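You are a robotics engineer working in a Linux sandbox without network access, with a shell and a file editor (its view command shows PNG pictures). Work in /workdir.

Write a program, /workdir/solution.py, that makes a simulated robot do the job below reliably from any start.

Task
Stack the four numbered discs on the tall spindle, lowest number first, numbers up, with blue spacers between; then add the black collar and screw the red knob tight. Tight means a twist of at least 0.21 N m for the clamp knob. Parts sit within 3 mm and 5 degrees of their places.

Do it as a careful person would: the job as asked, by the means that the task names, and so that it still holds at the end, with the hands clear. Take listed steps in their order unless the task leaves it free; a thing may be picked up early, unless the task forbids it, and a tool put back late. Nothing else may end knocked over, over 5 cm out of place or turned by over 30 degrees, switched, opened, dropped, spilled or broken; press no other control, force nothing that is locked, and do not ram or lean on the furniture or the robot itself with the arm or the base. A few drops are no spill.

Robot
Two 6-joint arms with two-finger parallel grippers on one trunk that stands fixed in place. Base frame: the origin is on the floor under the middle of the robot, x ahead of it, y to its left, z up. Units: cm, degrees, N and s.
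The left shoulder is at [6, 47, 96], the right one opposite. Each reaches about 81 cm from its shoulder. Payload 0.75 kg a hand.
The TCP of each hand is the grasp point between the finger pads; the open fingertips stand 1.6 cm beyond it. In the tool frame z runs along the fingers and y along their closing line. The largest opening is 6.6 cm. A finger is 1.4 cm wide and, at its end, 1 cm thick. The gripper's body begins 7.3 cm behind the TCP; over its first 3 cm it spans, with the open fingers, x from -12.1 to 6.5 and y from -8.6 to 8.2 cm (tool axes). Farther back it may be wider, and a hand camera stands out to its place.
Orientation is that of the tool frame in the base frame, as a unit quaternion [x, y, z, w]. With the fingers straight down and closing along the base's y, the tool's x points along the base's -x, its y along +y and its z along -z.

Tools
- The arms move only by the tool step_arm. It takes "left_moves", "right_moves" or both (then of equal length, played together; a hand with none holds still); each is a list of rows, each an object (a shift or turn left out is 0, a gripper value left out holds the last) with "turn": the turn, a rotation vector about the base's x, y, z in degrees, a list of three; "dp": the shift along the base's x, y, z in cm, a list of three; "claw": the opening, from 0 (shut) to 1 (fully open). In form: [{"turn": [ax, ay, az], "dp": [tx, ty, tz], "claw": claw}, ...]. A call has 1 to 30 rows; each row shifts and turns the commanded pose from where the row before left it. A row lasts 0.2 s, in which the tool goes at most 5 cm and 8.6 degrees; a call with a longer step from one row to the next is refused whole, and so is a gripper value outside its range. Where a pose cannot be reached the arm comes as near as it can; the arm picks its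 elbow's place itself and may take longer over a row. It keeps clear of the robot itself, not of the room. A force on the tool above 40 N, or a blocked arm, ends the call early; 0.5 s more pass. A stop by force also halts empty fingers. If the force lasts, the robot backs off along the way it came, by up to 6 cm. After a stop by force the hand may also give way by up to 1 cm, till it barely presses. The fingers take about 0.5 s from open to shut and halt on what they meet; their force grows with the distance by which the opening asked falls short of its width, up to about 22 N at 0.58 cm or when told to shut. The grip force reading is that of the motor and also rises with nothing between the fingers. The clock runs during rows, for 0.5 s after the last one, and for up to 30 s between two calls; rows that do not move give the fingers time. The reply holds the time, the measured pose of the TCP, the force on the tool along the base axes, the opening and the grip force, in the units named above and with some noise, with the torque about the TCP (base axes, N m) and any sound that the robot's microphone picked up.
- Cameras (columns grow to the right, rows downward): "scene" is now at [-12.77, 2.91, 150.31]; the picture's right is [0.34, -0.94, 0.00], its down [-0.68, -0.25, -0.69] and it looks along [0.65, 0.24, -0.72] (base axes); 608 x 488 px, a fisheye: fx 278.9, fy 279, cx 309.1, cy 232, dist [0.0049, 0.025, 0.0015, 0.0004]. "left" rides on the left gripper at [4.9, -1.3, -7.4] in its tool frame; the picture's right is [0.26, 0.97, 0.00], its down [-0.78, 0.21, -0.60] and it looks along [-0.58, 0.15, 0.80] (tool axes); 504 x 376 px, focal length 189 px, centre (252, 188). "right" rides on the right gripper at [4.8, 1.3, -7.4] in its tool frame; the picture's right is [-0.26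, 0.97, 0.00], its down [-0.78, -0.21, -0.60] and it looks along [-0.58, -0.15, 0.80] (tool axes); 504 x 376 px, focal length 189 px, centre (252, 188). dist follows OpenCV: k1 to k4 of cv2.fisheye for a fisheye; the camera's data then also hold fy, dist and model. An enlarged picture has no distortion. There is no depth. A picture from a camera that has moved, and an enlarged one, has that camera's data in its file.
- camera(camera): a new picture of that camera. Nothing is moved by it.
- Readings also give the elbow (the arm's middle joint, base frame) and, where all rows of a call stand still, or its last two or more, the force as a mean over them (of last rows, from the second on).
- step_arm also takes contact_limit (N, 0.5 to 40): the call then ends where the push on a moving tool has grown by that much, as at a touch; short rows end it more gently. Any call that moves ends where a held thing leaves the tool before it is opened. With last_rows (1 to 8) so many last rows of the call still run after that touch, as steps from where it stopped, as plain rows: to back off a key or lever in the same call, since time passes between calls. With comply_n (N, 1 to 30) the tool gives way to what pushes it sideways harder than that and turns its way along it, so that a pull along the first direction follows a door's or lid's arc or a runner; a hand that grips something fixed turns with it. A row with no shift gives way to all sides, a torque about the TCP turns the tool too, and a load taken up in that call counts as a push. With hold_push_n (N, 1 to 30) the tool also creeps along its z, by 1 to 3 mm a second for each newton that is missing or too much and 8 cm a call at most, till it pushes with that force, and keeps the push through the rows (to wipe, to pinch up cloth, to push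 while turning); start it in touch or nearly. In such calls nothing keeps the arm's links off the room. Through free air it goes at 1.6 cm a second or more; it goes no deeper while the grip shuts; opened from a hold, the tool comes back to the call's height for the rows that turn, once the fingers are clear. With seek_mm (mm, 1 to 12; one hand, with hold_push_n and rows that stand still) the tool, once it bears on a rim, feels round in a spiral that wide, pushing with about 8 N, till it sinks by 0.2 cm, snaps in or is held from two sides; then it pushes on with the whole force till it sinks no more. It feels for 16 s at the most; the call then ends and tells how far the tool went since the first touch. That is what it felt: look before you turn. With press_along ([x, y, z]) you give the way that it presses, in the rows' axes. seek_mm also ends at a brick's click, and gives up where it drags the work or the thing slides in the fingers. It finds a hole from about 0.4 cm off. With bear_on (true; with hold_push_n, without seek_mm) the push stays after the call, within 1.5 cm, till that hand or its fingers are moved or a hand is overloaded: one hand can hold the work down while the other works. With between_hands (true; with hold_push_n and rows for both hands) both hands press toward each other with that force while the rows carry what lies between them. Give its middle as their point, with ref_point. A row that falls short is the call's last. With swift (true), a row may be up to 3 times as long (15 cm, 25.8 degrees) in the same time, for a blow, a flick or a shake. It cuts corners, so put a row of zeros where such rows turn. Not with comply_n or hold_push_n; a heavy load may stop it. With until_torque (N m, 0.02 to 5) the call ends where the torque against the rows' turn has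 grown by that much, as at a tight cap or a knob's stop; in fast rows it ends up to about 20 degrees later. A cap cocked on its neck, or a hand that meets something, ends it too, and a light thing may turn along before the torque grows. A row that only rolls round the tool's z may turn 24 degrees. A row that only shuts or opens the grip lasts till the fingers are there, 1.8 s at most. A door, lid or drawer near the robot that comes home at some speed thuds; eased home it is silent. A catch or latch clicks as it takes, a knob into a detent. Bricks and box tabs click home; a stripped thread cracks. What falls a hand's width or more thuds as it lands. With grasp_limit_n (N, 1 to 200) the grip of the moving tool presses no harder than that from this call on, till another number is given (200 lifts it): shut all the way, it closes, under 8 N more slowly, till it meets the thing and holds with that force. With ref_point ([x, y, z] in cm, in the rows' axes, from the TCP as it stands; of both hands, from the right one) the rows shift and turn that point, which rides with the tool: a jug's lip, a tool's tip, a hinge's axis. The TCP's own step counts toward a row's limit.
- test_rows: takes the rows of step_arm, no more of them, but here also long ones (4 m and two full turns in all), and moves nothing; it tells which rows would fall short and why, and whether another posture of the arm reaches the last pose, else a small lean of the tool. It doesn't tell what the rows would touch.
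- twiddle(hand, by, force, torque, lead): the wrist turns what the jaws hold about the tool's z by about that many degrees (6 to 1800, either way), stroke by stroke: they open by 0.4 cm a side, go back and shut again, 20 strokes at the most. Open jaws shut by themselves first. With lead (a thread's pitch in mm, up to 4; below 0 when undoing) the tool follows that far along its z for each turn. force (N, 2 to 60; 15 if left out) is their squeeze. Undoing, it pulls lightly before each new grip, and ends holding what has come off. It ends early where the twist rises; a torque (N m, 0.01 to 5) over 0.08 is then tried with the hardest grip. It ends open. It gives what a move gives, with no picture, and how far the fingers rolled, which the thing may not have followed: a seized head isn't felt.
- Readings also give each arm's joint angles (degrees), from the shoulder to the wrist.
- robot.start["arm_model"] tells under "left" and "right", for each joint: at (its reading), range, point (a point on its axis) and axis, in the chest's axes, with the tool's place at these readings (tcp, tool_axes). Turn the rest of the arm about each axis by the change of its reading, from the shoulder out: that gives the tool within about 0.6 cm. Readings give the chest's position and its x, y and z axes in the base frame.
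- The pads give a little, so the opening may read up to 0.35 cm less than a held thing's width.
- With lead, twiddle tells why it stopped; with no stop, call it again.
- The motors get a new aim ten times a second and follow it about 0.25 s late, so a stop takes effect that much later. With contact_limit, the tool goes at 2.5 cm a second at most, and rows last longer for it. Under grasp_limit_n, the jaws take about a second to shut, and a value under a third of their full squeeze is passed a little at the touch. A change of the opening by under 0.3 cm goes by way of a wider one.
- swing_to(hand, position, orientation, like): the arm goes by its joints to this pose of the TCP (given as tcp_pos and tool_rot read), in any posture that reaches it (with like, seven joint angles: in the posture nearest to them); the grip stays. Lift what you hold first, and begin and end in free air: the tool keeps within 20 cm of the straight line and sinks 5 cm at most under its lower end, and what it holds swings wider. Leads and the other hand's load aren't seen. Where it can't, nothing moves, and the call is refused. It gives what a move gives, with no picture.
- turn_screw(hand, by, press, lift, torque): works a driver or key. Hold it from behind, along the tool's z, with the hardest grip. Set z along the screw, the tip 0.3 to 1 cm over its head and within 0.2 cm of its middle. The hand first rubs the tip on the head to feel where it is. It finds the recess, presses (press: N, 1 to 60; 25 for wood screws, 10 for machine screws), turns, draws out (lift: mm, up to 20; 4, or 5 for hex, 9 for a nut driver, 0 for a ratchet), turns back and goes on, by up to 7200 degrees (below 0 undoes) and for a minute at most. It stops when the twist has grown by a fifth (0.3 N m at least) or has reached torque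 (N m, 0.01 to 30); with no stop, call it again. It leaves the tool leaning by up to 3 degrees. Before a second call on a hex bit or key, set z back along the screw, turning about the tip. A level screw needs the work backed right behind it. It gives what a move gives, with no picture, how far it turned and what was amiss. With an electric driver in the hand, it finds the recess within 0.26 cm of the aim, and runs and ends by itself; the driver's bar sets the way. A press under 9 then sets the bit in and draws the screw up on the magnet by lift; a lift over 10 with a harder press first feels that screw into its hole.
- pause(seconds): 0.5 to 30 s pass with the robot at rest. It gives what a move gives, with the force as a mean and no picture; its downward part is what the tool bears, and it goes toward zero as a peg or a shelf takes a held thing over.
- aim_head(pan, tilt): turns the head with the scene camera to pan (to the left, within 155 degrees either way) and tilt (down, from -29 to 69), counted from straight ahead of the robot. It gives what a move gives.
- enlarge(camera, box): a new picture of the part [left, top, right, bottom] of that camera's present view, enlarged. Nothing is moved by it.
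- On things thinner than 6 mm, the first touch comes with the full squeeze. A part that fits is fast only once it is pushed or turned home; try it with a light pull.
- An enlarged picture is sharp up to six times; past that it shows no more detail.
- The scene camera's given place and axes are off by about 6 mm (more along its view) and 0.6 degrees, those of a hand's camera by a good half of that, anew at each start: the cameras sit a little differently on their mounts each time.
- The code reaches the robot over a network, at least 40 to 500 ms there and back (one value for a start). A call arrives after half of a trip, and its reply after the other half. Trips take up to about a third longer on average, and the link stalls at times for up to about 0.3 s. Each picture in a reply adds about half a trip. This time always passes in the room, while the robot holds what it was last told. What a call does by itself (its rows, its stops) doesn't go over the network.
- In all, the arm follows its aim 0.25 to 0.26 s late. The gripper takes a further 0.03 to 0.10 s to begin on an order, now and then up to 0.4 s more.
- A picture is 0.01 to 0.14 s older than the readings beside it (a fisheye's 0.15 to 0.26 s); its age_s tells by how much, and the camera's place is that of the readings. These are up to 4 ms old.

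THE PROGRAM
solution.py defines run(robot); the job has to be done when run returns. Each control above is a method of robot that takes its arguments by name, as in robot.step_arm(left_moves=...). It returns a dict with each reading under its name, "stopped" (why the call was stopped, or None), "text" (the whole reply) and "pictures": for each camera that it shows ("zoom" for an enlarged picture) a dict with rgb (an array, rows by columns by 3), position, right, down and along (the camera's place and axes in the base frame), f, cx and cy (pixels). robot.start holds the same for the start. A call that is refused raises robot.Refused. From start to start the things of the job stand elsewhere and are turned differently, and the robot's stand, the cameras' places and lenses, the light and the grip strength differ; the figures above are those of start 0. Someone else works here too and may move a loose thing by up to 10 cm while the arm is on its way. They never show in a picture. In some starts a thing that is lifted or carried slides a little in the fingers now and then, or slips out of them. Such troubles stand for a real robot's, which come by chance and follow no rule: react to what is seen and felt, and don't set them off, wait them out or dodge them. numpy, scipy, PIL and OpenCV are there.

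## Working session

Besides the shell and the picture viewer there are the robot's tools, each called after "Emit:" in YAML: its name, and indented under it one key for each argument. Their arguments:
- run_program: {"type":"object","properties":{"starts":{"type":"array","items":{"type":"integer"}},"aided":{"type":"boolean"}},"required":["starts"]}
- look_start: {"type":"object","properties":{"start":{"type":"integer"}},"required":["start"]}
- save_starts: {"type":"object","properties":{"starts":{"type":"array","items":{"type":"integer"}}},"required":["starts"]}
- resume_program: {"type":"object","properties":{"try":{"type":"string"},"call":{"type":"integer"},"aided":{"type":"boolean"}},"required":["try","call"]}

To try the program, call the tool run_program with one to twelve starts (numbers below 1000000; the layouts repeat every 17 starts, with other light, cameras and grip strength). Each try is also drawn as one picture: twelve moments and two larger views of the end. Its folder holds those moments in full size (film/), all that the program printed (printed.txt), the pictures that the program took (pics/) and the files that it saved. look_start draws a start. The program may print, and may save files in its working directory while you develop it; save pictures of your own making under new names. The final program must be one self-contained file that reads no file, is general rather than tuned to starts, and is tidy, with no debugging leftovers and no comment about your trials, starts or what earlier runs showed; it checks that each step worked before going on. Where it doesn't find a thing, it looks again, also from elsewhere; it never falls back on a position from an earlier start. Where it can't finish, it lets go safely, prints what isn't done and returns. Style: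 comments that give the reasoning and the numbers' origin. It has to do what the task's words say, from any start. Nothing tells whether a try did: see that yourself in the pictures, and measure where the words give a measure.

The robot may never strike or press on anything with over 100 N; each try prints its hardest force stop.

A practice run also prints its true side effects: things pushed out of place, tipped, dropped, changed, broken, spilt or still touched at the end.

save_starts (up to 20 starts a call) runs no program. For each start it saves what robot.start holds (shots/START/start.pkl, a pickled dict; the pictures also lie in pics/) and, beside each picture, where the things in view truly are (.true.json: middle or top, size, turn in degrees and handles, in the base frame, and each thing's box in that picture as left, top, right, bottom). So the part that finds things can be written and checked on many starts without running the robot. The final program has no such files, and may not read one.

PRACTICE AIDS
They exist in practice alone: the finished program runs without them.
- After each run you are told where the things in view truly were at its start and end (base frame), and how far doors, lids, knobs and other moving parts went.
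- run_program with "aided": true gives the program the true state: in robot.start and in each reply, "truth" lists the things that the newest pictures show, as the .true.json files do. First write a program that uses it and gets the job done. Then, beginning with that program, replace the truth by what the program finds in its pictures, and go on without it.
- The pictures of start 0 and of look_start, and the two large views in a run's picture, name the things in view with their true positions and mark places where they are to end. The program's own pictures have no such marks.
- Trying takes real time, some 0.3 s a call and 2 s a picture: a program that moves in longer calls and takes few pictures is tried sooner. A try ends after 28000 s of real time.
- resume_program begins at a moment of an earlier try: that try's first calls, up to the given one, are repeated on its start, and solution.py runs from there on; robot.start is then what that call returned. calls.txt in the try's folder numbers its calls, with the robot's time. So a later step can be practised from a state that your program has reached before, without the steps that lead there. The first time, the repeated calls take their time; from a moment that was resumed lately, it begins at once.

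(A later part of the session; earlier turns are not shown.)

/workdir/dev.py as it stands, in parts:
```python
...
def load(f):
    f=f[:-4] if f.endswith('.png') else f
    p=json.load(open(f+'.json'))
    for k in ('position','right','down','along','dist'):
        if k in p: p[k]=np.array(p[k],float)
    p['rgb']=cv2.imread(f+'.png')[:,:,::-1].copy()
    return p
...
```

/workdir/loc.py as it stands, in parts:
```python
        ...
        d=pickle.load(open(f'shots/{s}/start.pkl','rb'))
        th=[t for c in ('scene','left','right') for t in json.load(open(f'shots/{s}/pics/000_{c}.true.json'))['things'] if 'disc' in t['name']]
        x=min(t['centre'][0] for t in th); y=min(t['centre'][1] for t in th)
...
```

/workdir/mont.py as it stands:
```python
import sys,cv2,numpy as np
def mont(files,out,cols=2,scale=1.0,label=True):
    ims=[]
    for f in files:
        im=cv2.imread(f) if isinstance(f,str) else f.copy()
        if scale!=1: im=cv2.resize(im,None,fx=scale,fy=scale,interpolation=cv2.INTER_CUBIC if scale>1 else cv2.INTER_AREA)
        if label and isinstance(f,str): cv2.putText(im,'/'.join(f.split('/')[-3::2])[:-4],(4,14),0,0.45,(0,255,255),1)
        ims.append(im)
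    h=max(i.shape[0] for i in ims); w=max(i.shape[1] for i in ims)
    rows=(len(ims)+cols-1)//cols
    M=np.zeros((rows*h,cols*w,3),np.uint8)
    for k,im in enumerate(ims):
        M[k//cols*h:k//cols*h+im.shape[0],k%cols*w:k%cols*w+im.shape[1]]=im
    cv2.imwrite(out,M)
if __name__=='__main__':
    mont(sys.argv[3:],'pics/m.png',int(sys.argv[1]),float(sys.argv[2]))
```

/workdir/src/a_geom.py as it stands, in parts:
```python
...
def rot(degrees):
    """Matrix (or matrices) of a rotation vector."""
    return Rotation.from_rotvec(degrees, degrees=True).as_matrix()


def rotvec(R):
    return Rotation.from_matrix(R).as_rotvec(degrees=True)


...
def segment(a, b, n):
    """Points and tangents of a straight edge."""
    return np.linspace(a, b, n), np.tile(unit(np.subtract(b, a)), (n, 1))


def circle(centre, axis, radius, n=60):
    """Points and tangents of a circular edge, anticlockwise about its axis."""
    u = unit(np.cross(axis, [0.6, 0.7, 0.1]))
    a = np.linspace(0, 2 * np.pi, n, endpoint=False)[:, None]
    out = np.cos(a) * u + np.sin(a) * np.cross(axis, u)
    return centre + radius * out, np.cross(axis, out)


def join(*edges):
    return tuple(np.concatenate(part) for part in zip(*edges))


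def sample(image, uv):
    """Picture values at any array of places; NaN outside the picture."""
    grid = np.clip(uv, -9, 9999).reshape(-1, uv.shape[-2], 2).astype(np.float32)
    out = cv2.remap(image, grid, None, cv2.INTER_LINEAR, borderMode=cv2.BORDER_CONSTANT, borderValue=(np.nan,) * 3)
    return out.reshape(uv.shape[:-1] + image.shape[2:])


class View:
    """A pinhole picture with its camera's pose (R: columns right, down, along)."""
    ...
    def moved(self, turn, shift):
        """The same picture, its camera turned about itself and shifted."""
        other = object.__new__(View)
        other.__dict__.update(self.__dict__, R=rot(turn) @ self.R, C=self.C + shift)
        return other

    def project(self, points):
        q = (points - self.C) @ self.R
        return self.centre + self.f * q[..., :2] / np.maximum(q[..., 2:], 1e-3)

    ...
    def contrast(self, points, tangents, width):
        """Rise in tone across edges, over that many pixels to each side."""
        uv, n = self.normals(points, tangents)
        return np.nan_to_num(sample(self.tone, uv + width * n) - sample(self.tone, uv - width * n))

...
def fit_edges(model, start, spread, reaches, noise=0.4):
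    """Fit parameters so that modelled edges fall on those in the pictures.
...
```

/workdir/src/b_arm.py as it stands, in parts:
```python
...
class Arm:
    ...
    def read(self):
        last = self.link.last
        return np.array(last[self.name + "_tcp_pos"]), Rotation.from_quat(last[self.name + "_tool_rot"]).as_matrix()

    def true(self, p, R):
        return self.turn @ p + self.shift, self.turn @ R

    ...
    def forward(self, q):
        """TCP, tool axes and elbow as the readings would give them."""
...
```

```bash
cd /workdir; cat runs/007_start10/log.txt
```

```text
left [ 25  45 118] [  6.01 -26.7   92.02   0.   114.67   6.01] [] [-0.11  0.07  0.06] [ 0.11 -0.23 -0.11]
right [ 38.   -21.55  98.  ] [38.5  10.98 91.18  0.   77.85 38.5 ] [0.07 0.07 0.09 0.1 ] [-0.06 -0.01  0.01] [-0.23 -0.11  0.11]
right [ 38.   -21.55  98.  ] [ 38.5   10.98  91.18   0.    77.85 -51.5 ] [0.05 0.03 0.07 0.08] [ 0.04 -0.02  0.02] [-0.08 -0.08  0.16]
right [ 38.   -21.55  98.  ] [  38.5    10.98   91.18    0.     77.85 -141.5 ] [0.11 0.08 0.08 0.04] [ 0.01 -0.    0.01] [ 0.11 -0.   -0.11]
right [ 38.   -21.55  98.  ] [ 38.5   10.98  91.18   0.    77.85 128.5 ] [0.04 0.08 0.09 0.09] [-0.02 -0.    0.05] [0.16 0.   0.16]
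right [ 34.   -35.55  95.  ] [ 22.24  -6.48 118.98   0.    67.5   22.24] [0.13 0.11 0.07 0.06] [0.   0.06 0.06] [ 0.23 -0.11 -0.11]
83.0 [ 30.01 -57.52  83.05] [1.7, -1.7, 4.5]
82.6 [ 30.04 -57.54  82.62] [2.2, -0.1, 5.7]
82.19999999999999 [ 30.05 -57.55  82.26] [2.4, -1.5, 5.6]
81.79999999999998 [ 30.05 -57.56  81.88] [2.8, -0.4, 5.3]
81.39999999999998 [ 30.12 -57.59  81.56] [1.5, -2.3, 11.8]
80.99999999999997 [ 30.13 -57.61  81.52] [-1.8, -0.1, 25.8]
80.59999999999997 [ 30.2  -57.75  81.6 ] [-1.6, -0.4, 1.6]
80.19999999999996 [ 30.24 -57.73  81.56] [-1.4, 0.5, 4.5]
right [ 36.    -9.55 102.  ] [50.26 13.86 80.69  2.66 70.67 49.7 ] [0.11 0.04 0.26 0.06] [-0.01 -0.   -0.01] [-0.12  0.16 -0.1 ]
right [ 38.   -15.55 104.  ] [ 33.83   5.47  92.14  26.82  67.   -63.43] [0.13 0.05 0.18 0.05] [ 0.05 -0.03  0.02] [-0.08 -0.28  0.09]
right [ 38.   -15.55 104.  ] [ 33.83   5.47  92.14  26.82  67.   116.57] [0.19 0.16 0.08 0.08] [ 0.02 -0.07 -0.03] [-0.26  0.1  -0.06]
right [ 43.    -0.55 104.  ] [ 48.81  19.72  78.12  12.76  38.41 -48.02] [0.18 0.11 0.11 0.15] [-0.04 -0.02 -0.15] [-0.17  0.29  0.07]
right [ 42.   -11.55 101.  ] [ 21.88  41.57  75.15  84.02 101.69 -27.34] [0.34 0.23 0.22 0.2 ] [ 0.   -0.01 -0.18] [-0.61  0.06  0.13]
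right [ 42.   -11.55 101.  ] [ 21.88  41.57  75.15  84.02 101.69 152.66] [0.16 0.02 0.2  0.26] [ 0.04 -0.01 -0.24] [-0.28  0.08  0.05]
right [ 38.   -17.55 106.  ] [ 16.45   7.97 121.05 100.53  77.29  49.81] [0.14 0.12 0.13 0.14] [ 0.07  0.03 -0.09] [-0.34  0.23  0.11]
right [ 25 -45 118] [  6.01 -26.7   92.02   0.   114.67   6.01] [] [0.1  0.07 0.  ] [ 0.34 -0.34  0.11]
left [ 35.    16.45 101.  ] [46.49 12.43 83.34  0.   84.23 46.49] [0.04 0.06 0.1  0.08] [-0.03 -0.02 -0.03] [ 0.    0.11 -0.11]
left [ 35.    16.45 101.  ] [ 46.49  12.43  83.34   0.    84.23 136.49] [0.13 0.05 0.02 0.04] [-0.1   0.08 -0.04] [0.08 0.08 0.  ]
left [ 35.    16.45 101.  ] [  46.49   12.43   83.34    0.     84.23 -133.51] [0.23 0.06 0.1  0.09] [ 0.01  0.03 -0.17] [ 0.23 -0.   -0.11]
left [ 35.    16.45 101.  ] [ 46.49  12.43  83.34   0.    84.23 -43.51] [0.14 0.09 0.08 0.09] [ 0.01 -0.    0.  ] [ 0.08 -0.24 -0.16]
left [35.   10.45 99.  ] [ 44.09  10.42  93.67  20.6   59.61 -53.85] [0.16 0.08 0.1  0.11] [0.03 0.08 0.06] [ 0.09 -0.1  -0.06]
left [46.   10.45 99.  ] [ 29.26  22.57  83.45  46.55  58.18 -80.71] [0.27 0.16 0.12 0.13] [-0.06 -0.01 -0.17] [ 0.28  0.24 -0.27]
left [46.   21.45 99.  ] [ 26.99  18.55  79.56  13.79  75.38 -65.74] [0.05 0.05 0.07 0.08] [-0.03 -0.   -0.04] [ 0.13  0.08 -0.01]
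left [ 38.     6.45 106.  ] [ 32.71  15.15 110.3  110.43  63.88  49.77] [0.08 0.06 0.23 0.09] [-0.01 -0.08 -0.14] [ 0.11 -0.11 -0.  ]
left [ 35.     8.45 104.  ] [ 43.99  -2.44 116.48  69.84  23.87  78.16] [0.29 0.12 0.12 0.15] [-0.06  0.01 -0.09] [ 0.03  0.31 -0.07]
left [ 35.     0.45 104.  ] [ 56.97  12.78 118.87  -4.55 -41.74 -86.6 ] [0.14 0.14 0.1  0.08] [ 0.01 -0.01 -0.06] [0.04 0.18 0.33]
left [ 25  45 118] [  6.01 -26.7   92.02   0.   114.67   6.01] [] [-0.05 -0.06  0.08] [-0.   -0.46  0.11]
```

```bash
cd /workdir; cat > t.py <<'E'
import pickle,cv2,numpy as np
from mont import mont
S,L=pickle.load(open('runs/007_start10/log.pkl','rb'))
print([(i,l[0][0],l[1]) for i,l in enumerate(L)])
mont([L[i][2]['rgb'][:,:,::-1].copy() for i in (3,7,10,11,13,14,15,17,24,25,27,28)],'pics/m.png',4,0.9)
E
python3 t.py
```

```text
[(0, 'l', 'pose'), (1, 'r', 'roll'), (2, 'r', 'roll'), (3, 'r', 'roll'), (4, 'r', 'roll'), (5, 'r', 'open'), (6, 'r', 'open'), (7, 'r', 'open'), (8, 'r', 'touch'), (9, 'r', 'pose'), (10, 'r', 'pose'), (11, 'r', 'pose'), (12, 'r', 'pose'), (13, 'r', 'pose'), (14, 'r', 'pose'), (15, 'r', 'pose'), (16, 'r', 'pose'), (17, 'l', 'roll'), (18, 'l', 'roll'), (19, 'l', 'roll'), (20, 'l', 'roll'), (21, 'l', 'open'), (22, 'l', 'open'), (23, 'l', 'open'), (24, 'l', 'pose'), (25, 'l', 'pose'), (26, 'l', 'pose'), (27, 'l', 'pose'), (28, 'l', 'pose'), (29, 'l', 'pose'), (30, 'l', 'pose')]
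```

View /workdir/pics/m.png

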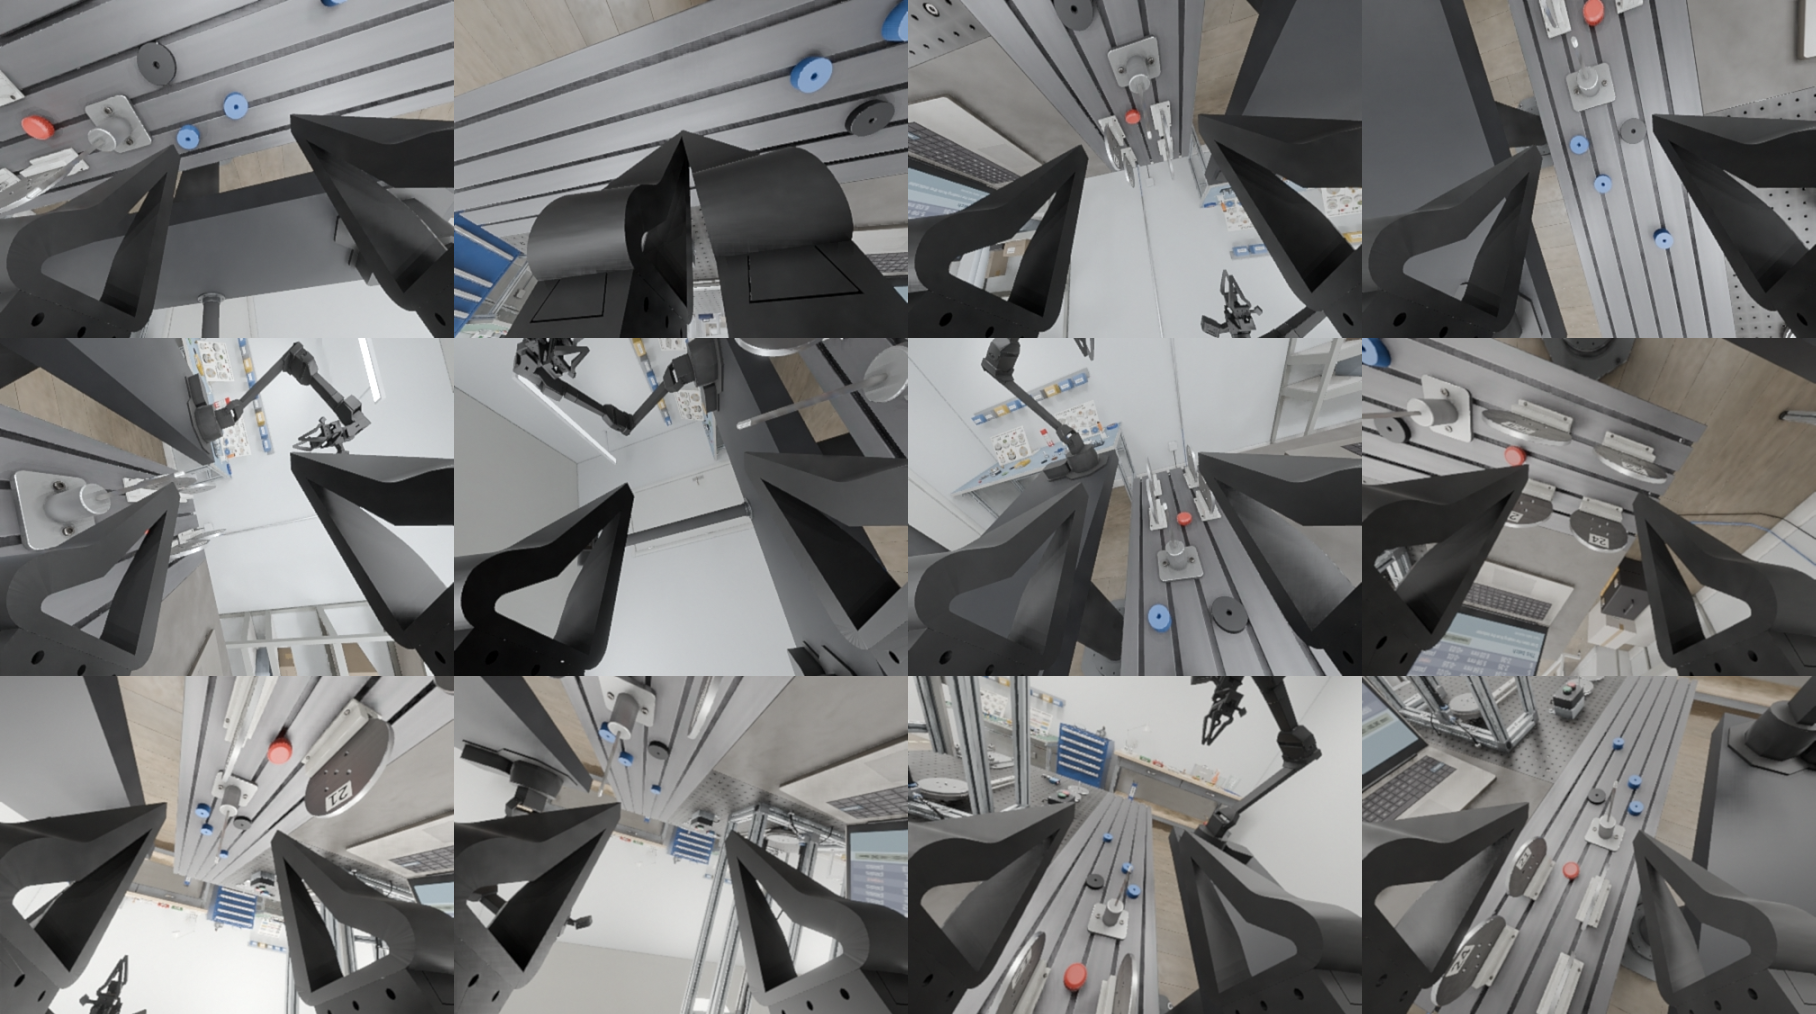

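```bash
cd /workdir; cat > an1.py <<'E'
import pickle,json,sys
exec(open('src/a_geom.py').read()); exec(open('src/b_arm.py').read())
from mont import mont
np.set_printoptions(precision=2,suppress=True,linewidth=170)
def grid(*axes): return np.stack(np.meshgrid(*axes),-1).reshape(-1,len(axes))
def fingermask(v,p,R,w):
    m=np.zeros(v.tone.shape,np.uint8)
    for s in(-1,1):
        P=np.array([[x*a,s*(w/2+t),z] for a,z,T in((.9,2.2,.5),(2.8,-4.5,3.2)) for x in(-1,1) for t in(-.3,T)]+[[-2.8,s*(w/2-.3),-7]])
        cv2.fillConvexPoly(m,cv2.convexHull(np.clip(v.project(p+P@R.T),-3000,3000).astype(np.int32)),1)
    return m.astype(np.float32)
def slots(S,step):
    ys=np.arange(S[1]-80,S[1]+36,step); E=[]
    for k in range(-2,3):
        x=S[0]+2.3+5*k
        E+=[segment([x-.42,ys[0],80],[x-.42,ys[-1],80],len(ys)),segment([x+.42,ys[-1],80],[x+.42,ys[0],80],len(ys))]
    return join(*E)
def plate(S):
    a,b=3.78,3.17;c=.7;o=np.array([S[0],S[1],80.6])
    return join(*[segment(o+p,o+q,12) for p,q in(([a,-b+c,0],[a,b-c,0]),([a-c,b,0],[c-a,b,0]),([-a,b-c,0],[-a,c-b,0]),([c-a,-b,0],[a-c,-b,0]))])
res={};ims=[]
for s in (0,10,11):
    S,L=pickle.load(open(f'runs/007_start{s}/log.pkl','rb'))
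    sp=list({tuple(t['centre']) for c in('scene','left','right') for t in json.load(open(f'shots/{s}/pics/000_{c}.true.json'))['things'] if t['name']=='spacer'})
    res[s]=[]
    for i,(h,tag,pic,(p,R),q,w) in enumerate(L):
        v=View(pic); m=fingermask(v,p,R,w); vis=lambda v,P:np.nan_to_num(sample(m,v.project(P)[None])[0],nan=1)<.5
        P,T=slots(S,3.); best=np.zeros(6)
        mv=lambda x:v.moved(x[:3],(rot(x[:3])-np.eye(3))@(v.C-p)+x[3:])
        tone=np.where(m>0,np.nan,cv2.GaussianBlur(v.tone,(0,0),.8)).astype(np.float32)
        mid=P.reshape(5,2,-1,3)[:,0].reshape(-1,3)+[.42,0,0]; tri=np.stack([mid,mid+X*1.1,mid-X*1.1])
        a=np.arange(-7,7.1,1);b=np.arange(-1,1.1,.5)
        for G in (grid(a,a,a,[-1,0,1],[0],[0]),grid(b*2,b*2,b,b,[0],b)):
            G=G+best; Rs=rot(G[:,:3]); Cs=p+Rs@(v.C-p)+G[:,3:]
            qq=(tri[:,None]-Cs[None,:,None])@(Rs@v.R); sm=sample(tone,v.centre+v.f*qq[...,:2]/np.maximum(qq[...,2:],1e-3))
            best=G[np.nansum(np.clip(np.minimum(sm[1],sm[2])-sm[0],0,.4),1).argmax()]
        P,T=slots(S,1.)
        use=vis(mv(best),P)&(np.linalg.norm(P-v.C,axis=1)<45)
        x,sh=fit_edges(lambda x:[(mv(x),P,T,1,use)],best,np.array([2,2,2,1,1,1.]),(3,2),noise=.3)
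        Q,U=join(*[circle(np.array(c)+[0,0,.9],Z,1.6,24) for c in sp]); PP,PT=plate(S)
        blue=(v.rgb[...,2]-v.rgb[...,0])/(v.rgb.sum(2)+30); dy=np.arange(-3,3,.05)
        u=mv(x); Cc=np.array(sp)+[0,0,.9]
        sc=np.array([np.nansum(np.clip(sample(blue,u.project(Q-Y*d)[None]*.8+.2*np.repeat(u.project(Cc-Y*d),24,0)[None]),0,.12))*3+np.clip(-u.contrast(PP-Y*d,PT,1.5),0,.3).sum() for d in dy]); x[4]+=dy[sc.argmax()]
        uq,up=vis(mv(x),Q),vis(mv(x),PP)
        x,sh=fit_edges(lambda x:[(mv(x),P,T,1,use),(mv(x),Q,U,0,uq),(mv(x),PP,PT,-1,up)],x,np.array([2,2,2,1,1,1.]),(3,2),noise=.3)
        n=(sh*[use.sum(),uq.sum(),up.sum()]).astype(int)
        res[s].append((h,tag,p,R,q,x,n,mv(x).C,mv(x).R,v.C,v.R))
        if s==10: print(i,h[0],tag,p,x,n)
        if s==10 and i in(3,10,13,17,24,28):
            im=cv2.resize(v.rgb[:,:,::-1].astype(np.uint8),None,fx=1.2,fy=1.2)
            for a in np.vstack([P[use],Q[uq],PP[up]]):
                t=(mv(x).project(a)+.5)*1.2; im[int(t[1]),int(t[0])]=(0,0,255)
            ims.append(im)
pickle.dump(res,open('an1.pkl','wb')); mont(ims,'pics/m.png',3)
E
time python3 an1.py
```

```text
0 l pose [ 24.89  45.07 118.06] [-8.06  1.94 -0.74  0.76 -0.52  0.2 ] [ 0  6 21]
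1 r roll [ 37.94 -21.56  98.01] [ 0.45  7.04  0.07  3.25 -1.1   2.66] [98  8  1]
2 r roll [ 38.04 -21.57  98.02] [-0.61 -1.81 -0.96  0.66 -0.61 -0.01] [83 10 24]
3 r roll [ 38.01 -21.55  98.01] [-4.43  0.53 -1.35  0.57  0.5   1.17] [78 12 23]
4 r roll [ 37.98 -21.55  98.05] [-7.28 -1.33 -1.21  0.06  1.18 -0.02] [46 22  0]
5 r open [ 34.   -35.49  95.06] [-2.35  5.44 -0.51  1.92 -0.44  2.51] [93 24  0]
6 r open [ 33.93 -35.54  95.03] [-1.69  6.85 -0.3   2.31 -1.18  2.98] [89 17  0]
7 r open [ 33.94 -35.54  95.02] [-2.5   4.64 -0.55  1.67 -0.75  2.52] [91 13  0]
8 r touch [ 30.24 -57.73  81.56] [-1.48  0.44 -1.36  0.87 -3.02 -0.35] [31  0  0]
9 r pose [ 35.99  -9.55 101.99] [-2.24 -3.08 -0.37 -0.29 -0.09  0.35] [69 29 18]
10 r pose [ 38.05 -15.58 104.02] [-1.61 -0.54 -0.86 -0.77  0.12 -0.54] [98  2 11]
11 r pose [ 38.02 -15.62 103.97] [-4.63  5.61  0.07  2.34  0.95  1.67] [81 27 12]
12 r pose [ 42.96  -0.57 103.85] [ 0.42  1.7  -0.19  1.25 -2.9  -1.11] [33  0  0]
13 r pose [ 42.   -11.56 100.82] [11.16  6.87 -6.2   1.78 -2.45 -0.46] [34  0  4]
14 r pose [ 42.04 -11.56 100.76] [  5.14   2.58 -11.02   0.31  -3.     2.03] [4 0 0]
15 r pose [ 38.07 -17.52 105.91] [-7.68 -8.33  2.82 -0.12  0.48 -2.25] [44  0 10]
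16 r pose [ 25.1  -44.93 118.  ] [-2.95  0.5  -3.11  0.24  0.03  0.56] [ 0 47 41]
17 l roll [ 34.97  16.43 100.97] [-5.89 -4.95  2.64 -4.48 -1.56 -1.33] [53  6  4]
18 l roll [ 34.9   16.53 100.96] [-5.87  6.29  3.38 -0.27 -2.97  2.39] [55  0  0]
19 l roll [ 35.01  16.48 100.83] [-4.67  1.97  3.26 -0.7  -0.02  0.  ] [55 22 37]
20 l roll [ 35.01  16.45 101.  ] [-5.66 10.78  3.64  2.04 -2.84  3.51] [84  7  5]
21 l open [ 34.97  16.49 101.02] [-6.4   9.71  3.25  1.6  -2.45  3.17] [69  8  8]
22 l open [ 35.    16.53 101.04] [-5.54 -0.8   2.99 -2.43  1.58  0.05] [42 35 28]
23 l open [ 35.    16.54 101.06] [-7.13  6.25  2.05  0.03  1.72  1.45] [32  0  0]
24 l pose [35.03 10.53 99.06] [-4.02  1.59  5.86 -0.82  0.27  0.61] [65 19 24]
25 l pose [45.94 10.44 98.83] [-5.36  3.18  3.84  1.92  0.99  1.17] [74 28  9]
26 l pose [45.97 21.45 98.96] [-10.8    1.8    3.55  -0.1   -1.12   1.2 ] [43  8  4]
27 l pose [ 37.99   6.37 105.86] [-6.64  1.1   6.08  0.78 -0.79 -1.43] [51 44  9]
28 l pose [ 34.94   8.46 103.91] [-7.44 -0.09  4.71 -0.29  1.58 -0.25] [99 22 18]Traceback (most recent call last):
  File "/workdir/an1.py", line 52, in <module>
    t=(mv(x).project(a)+.5)*1.2; im[int(t[1]),int(t[0])]=(0,0,255)
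                                 ~~^^^^^^^^^^^^^^^^^^^^^
IndexError: index 451 is out of bounds for axis 0 with size 451

real	1m28.310s
user	1m3.016s
sys	0m21.474s
```

```bash
cd /workdir; sed -i 's/(mv(x),P,T,1,use)/(mv(x),P,T,-1,use)/g; s/im\[int(t\[1\]),int(t\[0\])\]=(0,0,255)/cv2.circle(im,(int(t[0]),int(t[1])),0,(0,0,255))/' an1.py; time python3 an1.py
```

```text
0 l pose [ 24.89  45.07 118.06] [-8.06  1.94 -0.74  0.76 -0.52  0.2 ] [ 0  6 21]
1 r roll [ 37.94 -21.56  98.01] [-1.93 -1.55 -0.87  0.37 -0.42 -0.27] [362  37  12]
2 r roll [ 38.04 -21.57  98.02] [-2.1  -0.92 -0.93  0.62  0.23 -0.24] [277  31  14]
3 r roll [ 38.01 -21.55  98.01] [-2.34 -1.27 -0.83 -0.11  0.38 -0.26] [302  47  12]
4 r roll [ 37.98 -21.55  98.05] [-2.25 -1.27 -0.83 -0.15 -0.26 -0.22] [308  58   0]
5 r open [ 34.   -35.49  95.06] [-1.76 -1.15 -0.5   0.28 -0.56 -0.28] [304  41   0]
6 r open [ 33.93 -35.54  95.03] [-2.19 -1.07 -0.5   0.32  0.1  -0.27] [281  14   0]
7 r open [ 33.94 -35.54  95.02] [-1.69 -1.02 -0.47  0.33 -0.01 -0.33] [274   5   0]
8 r touch [ 30.24 -57.73  81.56] [ 0.28 -1.28  2.1   0.19 -3.   -0.36] [42  0  0]
9 r pose [ 35.99  -9.55 101.99] [-1.01 -1.47 -1.06  0.36 -0.48 -0.4 ] [359  48  23]
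10 r pose [ 38.05 -15.58 104.02] [-2.01  0.27 -0.76  0.41  0.24 -0.41] [187   0  14]
11 r pose [ 38.02 -15.62 103.97] [-2.24 -0.24 -0.8  -0.41 -0.16 -0.72] [382  61  17]
12 r pose [ 42.96  -0.57 103.85] [-1.38  0.19 -0.17  0.41 -2.99  0.16] [97  0  0]
13 r pose [ 42.   -11.56 100.82] [ 5.01  4.23 -2.72  0.56 -2.36 -1.57] [47  0 15]
14 r pose [ 42.04 -11.56 100.76] [ 4.84  0.79 -6.07  0.12 -3.    0.9 ] [31  0  0]
15 r pose [ 38.07 -17.52 105.91] [-1.01 -0.11  1.8   3.01  0.11 -0.82] [136   5   5]
16 r pose [ 25.1  -44.93 118.  ] [-2.95  0.5  -3.11  0.24  0.03  0.56] [ 0 47 41]
17 l roll [ 34.97  16.43 100.97] [-4.34  3.67  3.36 -1.26 -1.71  0.16] [220   7   8]
18 l roll [ 34.9   16.53 100.96] [-4.28  3.69  3.15 -0.96 -2.99  0.21] [113   0   0]
19 l roll [ 35.01  16.48 100.83] [-4.16  4.39  3.44 -0.05 -0.2   0.26] [226  39  14]
20 l roll [ 35.01  16.45 101.  ] [-4.29  4.67  3.41 -0.25  0.54  0.19] [210  56  29]
21 l open [ 34.97  16.49 101.02] [-4.2   4.45  3.4  -0.33  0.47  0.21] [214  55  28]
22 l open [ 35.    16.53 101.04] [-5.29  4.09  3.23 -0.47 -0.46  0.2 ] [118  37  10]
23 l open [ 35.    16.54 101.06] [-3.89  4.22  3.4  -0.4  -1.66  0.15] [103   0   0]
24 l pose [35.03 10.53 99.06] [-5.49  4.54  3.87  0.39 -0.78  0.49] [145  42   8]
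25 l pose [45.94 10.44 98.83] [-5.7   4.26  3.96  1.56  0.79  0.62] [108  53  20]
26 l pose [45.97 21.45 98.96] [-5.55  3.61  3.67  0.47  0.61  0.55] [159  23  12]
27 l pose [ 37.99   6.37 105.86] [-4.64  4.34  5.52  2.85  1.83  1.95] [161  52  23]
28 l pose [ 34.94   8.46 103.91] [-4.46  4.5   4.82  1.11  0.79  1.29] [258  65  24]
29 l pose [ 35.01   0.44 103.94] [-5.27  8.28  5.17 -0.19 -1.99  0.2 ] [39  6  0]
30 l pose [ 24.95  44.94 118.08] [-8.26  2.71 -0.46  1.4   1.83 -0.65] [ 0  0 34]
real	1m46.032s
user	1m22.387s
sys	0m27.103s
```

View /workdir/pics/m.png

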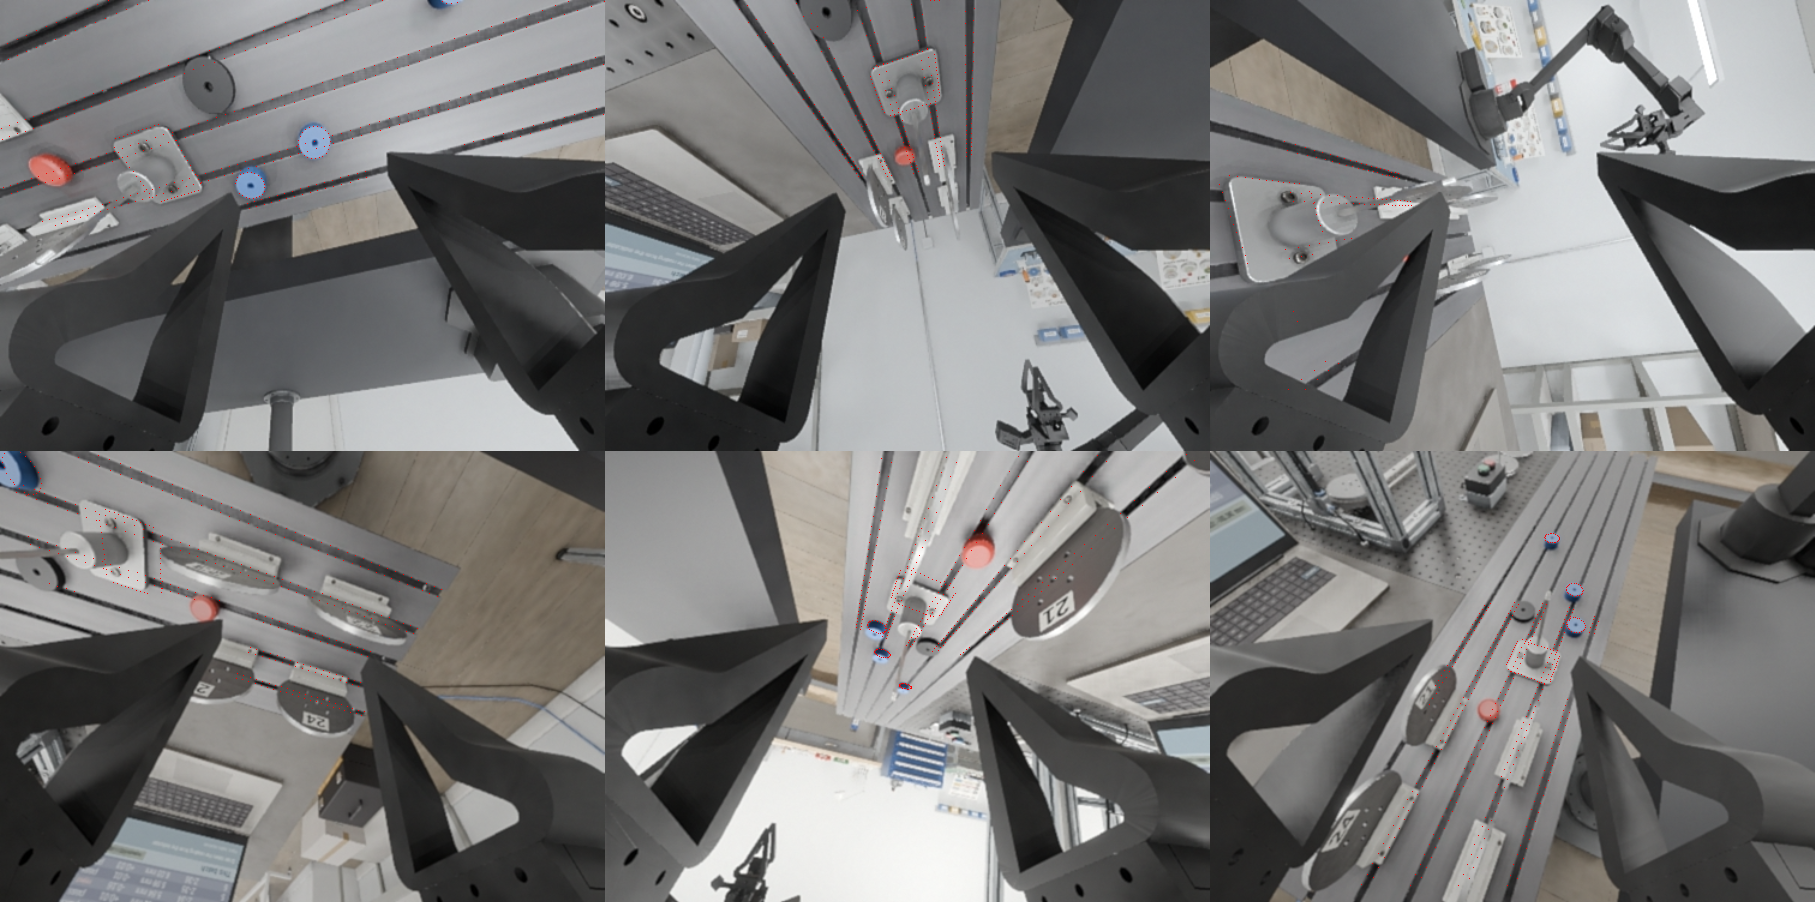

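```bash
cd /workdir; cat > an2.py <<'E'
import pickle
exec(open('src/a_geom.py').read()); exec(open('src/b_arm.py').read())
np.set_printoptions(precision=2,suppress=True,linewidth=170)
res=pickle.load(open('an1.pkl','rb'))
for s in res:
    for h in('left','right'):
        a=object.__new__(Arm); a.side=1 if h=='left' else -1; a.shoulder=np.array([6,47*a.side,96.])
        D=[r for r in res[s] if r[0]==h and r[6][0]>140]
        def rs(x,mode):
            out=[]
            for _,tag,p,R,q,xx,n,C,Rc,C0,Rc0 in D:
                p1,R1,_=a.forward(q+x[:6]); p0,R0,_=a.forward(q)
                B=rot(x[12:15]); p1=a.shoulder+B@(p1-a.shoulder)+x[15:18]; R1=B@R1
                Cp=p1+R1@(R0.T@(C0-p0)+x[6:9]); Rp=R1@rot(x[9:12])@R0.T@Rc0
                out.append(np.r_[rotvec(Rc@Rp.T)/.2,(C-Cp)/.1*[1,n[1]>35,1]])
            return np.r_[np.ravel(out),x[:6]/mode[0],x[6:9]/.35,x[9:12]/.35,x[12:15]/mode[1],x[15:18]/mode[2]]
        for mode in((5,.001,.001),(5,.001,2),(.001,5,5),(5,3,2)):
            r=least_squares(rs,np.zeros(18),args=(mode,),loss='soft_l1'); e=r.fun[:-18].reshape(-1,6)*[.2,.2,.2,.1,.1,.1]
            print(s,h[0],len(D),mode,'mad',np.mean(np.abs(e),0),'q',r.x[:6],'m',r.x[6:9],r.x[12:] if mode[2]>1 else '')
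E
python3 an2.py
```

```text
0 l 10 (5, 0.001, 0.001) mad [0.11 0.15 0.08 0.07 0.04 0.03] q [ 1.8   0.05  0.12 -4.46 -0.95 -0.94] m [-0.79  0.3   0.72] 
0 l 10 (5, 0.001, 2) mad [0.06 0.11 0.04 0.07 0.02 0.02] q [ 1.38 -0.62  0.84 -4.43 -0.89 -1.33] m [-0.68  0.28  0.56] [ 0.   -0.   -0.    0.11 -0.6  -0.27]
0 l 10 (0.001, 5, 5) mad [0.28 0.32 0.11 0.24 0.11 0.3 ] q [ 0. -0. -0. -0. -0. -0.] m [-0.47  0.59  0.29] [ 3.51 -3.04 -2.97  1.62  1.7  -0.75]
0 l 10 (5, 3, 2) mad [0.05 0.12 0.04 0.05 0.03 0.01] q [ 1.14  0.02  0.59 -4.09 -0.86 -1.21] m [-0.67  0.3   0.55] [ 0.07 -0.58 -0.4   0.16 -0.34 -0.25]
0 r 11 (5, 0.001, 0.001) mad [0.31 0.41 0.06 0.18 0.03 0.07] q [ 0.11  0.14 -0.24 -0.09  0.37 -0.83] m [ 0.1  -0.15 -0.18] 
0 r 11 (5, 0.001, 2) mad [0.28 0.39 0.09 0.14 0.03 0.07] q [ 0.4   0.79 -0.55 -0.09  0.01 -0.58] m [ 0.09 -0.16  0.08] [-0.   -0.    0.   -0.09 -0.43  0.61]
0 r 11 (0.001, 5, 5) mad [0.27 0.43 0.08 0.14 0.03 0.06] q [ 0.  0.  0.  0.  0. -0.] m [ 0.09 -0.2   0.08] [-0.28  0.05  0.59  0.23 -0.43  0.44]
0 r 11 (5, 3, 2) mad [0.28 0.37 0.06 0.13 0.02 0.06] q [ 0.36  1.59 -0.03  0.26  0.05 -0.54] m [ 0.09 -0.16  0.01] [ 0.55 -1.33  0.13  0.23 -0.43  0.35]
10 l 8 (5, 0.001, 0.001) mad [0.24 0.41 0.13 0.19 0.21 0.1 ] q [-2.38 -0.45  0.52  6.31  0.19  0.4 ] m [ 0.52  0.2  -0.08] 
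10 l 8 (5, 0.001, 2) mad [0.25 0.27 0.07 0.15 0.18 0.09] q [-1.56  0.92 -1.06  6.11  0.01  1.21] m [ 0.45  0.23 -0.04] [-0.   -0.    0.   -0.15  1.03  0.18]
10 l 8 (0.001, 5, 5) mad [0.42 0.27 0.5  0.54 0.44 0.31] q [-0.  0.  0.  0. -0. -0.] m [ 0.15 -0.12  0.45] [-4.56  4.16  3.7  -2.21 -1.98  0.57]
10 l 8 (5, 3, 2) mad [0.26 0.2  0.08 0.13 0.19 0.09] q [-1.08  2.6  -0.67  6.24 -0.03  1.28] m [ 0.46  0.23 -0.03] [-1.26 -1.62  0.38  0.08  0.99  0.12]
10 r 10 (5, 0.001, 0.001) mad [0.16 0.14 0.06 0.07 0.04 0.07] q [ 0.94  0.38 -0.07 -2.48 -0.09  2.32] m [-0.16 -0.42  0.07] 
10 r 10 (5, 0.001, 2) mad [0.15 0.14 0.06 0.05 0.03 0.04] q [ 0.99 -0.57  0.91 -2.49 -0.1   2.37] m [-0.16 -0.44 -0.04] [-0.   -0.    0.    0.43  0.3  -0.24]
10 r 10 (0.001, 5, 5) mad [0.19 0.3  0.16 0.04 0.04 0.21] q [-0.  0.  0. -0.  0.  0.] m [-0.2  -0.38 -0.21] [-2.05 -1.08 -0.2   0.1  -0.03 -0.23]
10 r 10 (5, 3, 2) mad [0.15 0.12 0.04 0.05 0.03 0.03] q [ 0.78 -1.02  1.5  -2.01 -0.26  2.32] m [-0.17 -0.44 -0.07] [-0.39 -0.27  0.28  0.75  0.26 -0.24]
11 l 10 (5, 0.001, 0.001) mad [0.59 0.56 0.19 0.13 0.3  0.14] q [-0.77  3.85 -4.31  0.46  4.53 -2.86] m [-0.29 -0.04 -1.06] 
11 l 10 (5, 0.001, 2) mad [0.36 0.24 0.11 0.12 0.33 0.13] q [ 0.47  2.71 -2.06  0.38  3.33 -1.83] m [-0.36 -0.09 -0.64] [-0.   -0.   -0.    1.28  0.42  0.58]
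11 l 10 (0.001, 5, 5) mad [0.71 0.66 0.42 0.13 0.31 0.24] q [ 0.  0.  0. -0.  0. -0.] m [-0.27 -0.03 -0.54] [ 3.07  1.85 -2.12  2.31  1.28  2.55]
11 l 10 (5, 3, 2) mad [0.38 0.22 0.11 0.12 0.33 0.13] q [ 0.35  3.14 -1.93  0.45  3.33 -1.83] m [-0.35 -0.08 -0.61] [-0.44 -0.33 -0.13  1.33  0.4   0.57]
11 r 11 (5, 0.001, 0.001) mad [0.11 0.19 0.04 0.1  0.04 0.05] q [-0.8  -0.29  0.47  2.59 -0.86 -1.83] m [-0.12 -0.05 -0.26] 
11 r 11 (5, 0.001, 2) mad [0.1  0.18 0.07 0.08 0.03 0.03] q [-0.52  0.08  0.39  2.63 -1.2  -1.62] m [-0.12 -0.01 -0.05] [-0.    0.   -0.   -0.13 -0.23  0.34]
11 r 11 (0.001, 5, 5) mad [0.3  0.43 0.39 0.21 0.06 0.22] q [-0. -0. -0.  0. -0. -0.] m [-0.15 -0.14  0.33] [ 2.37 -0.24 -0.64 -0.06  0.72  0.05]
11 r 11 (5, 3, 2) mad [0.1  0.2  0.07 0.07 0.03 0.03] q [-0.34 -0.03  0.46  2.78 -1.21 -1.6 ] m [-0.12 -0.02 -0.08] [-0.15  0.03 -0.12 -0.08 -0.3   0.33]
```

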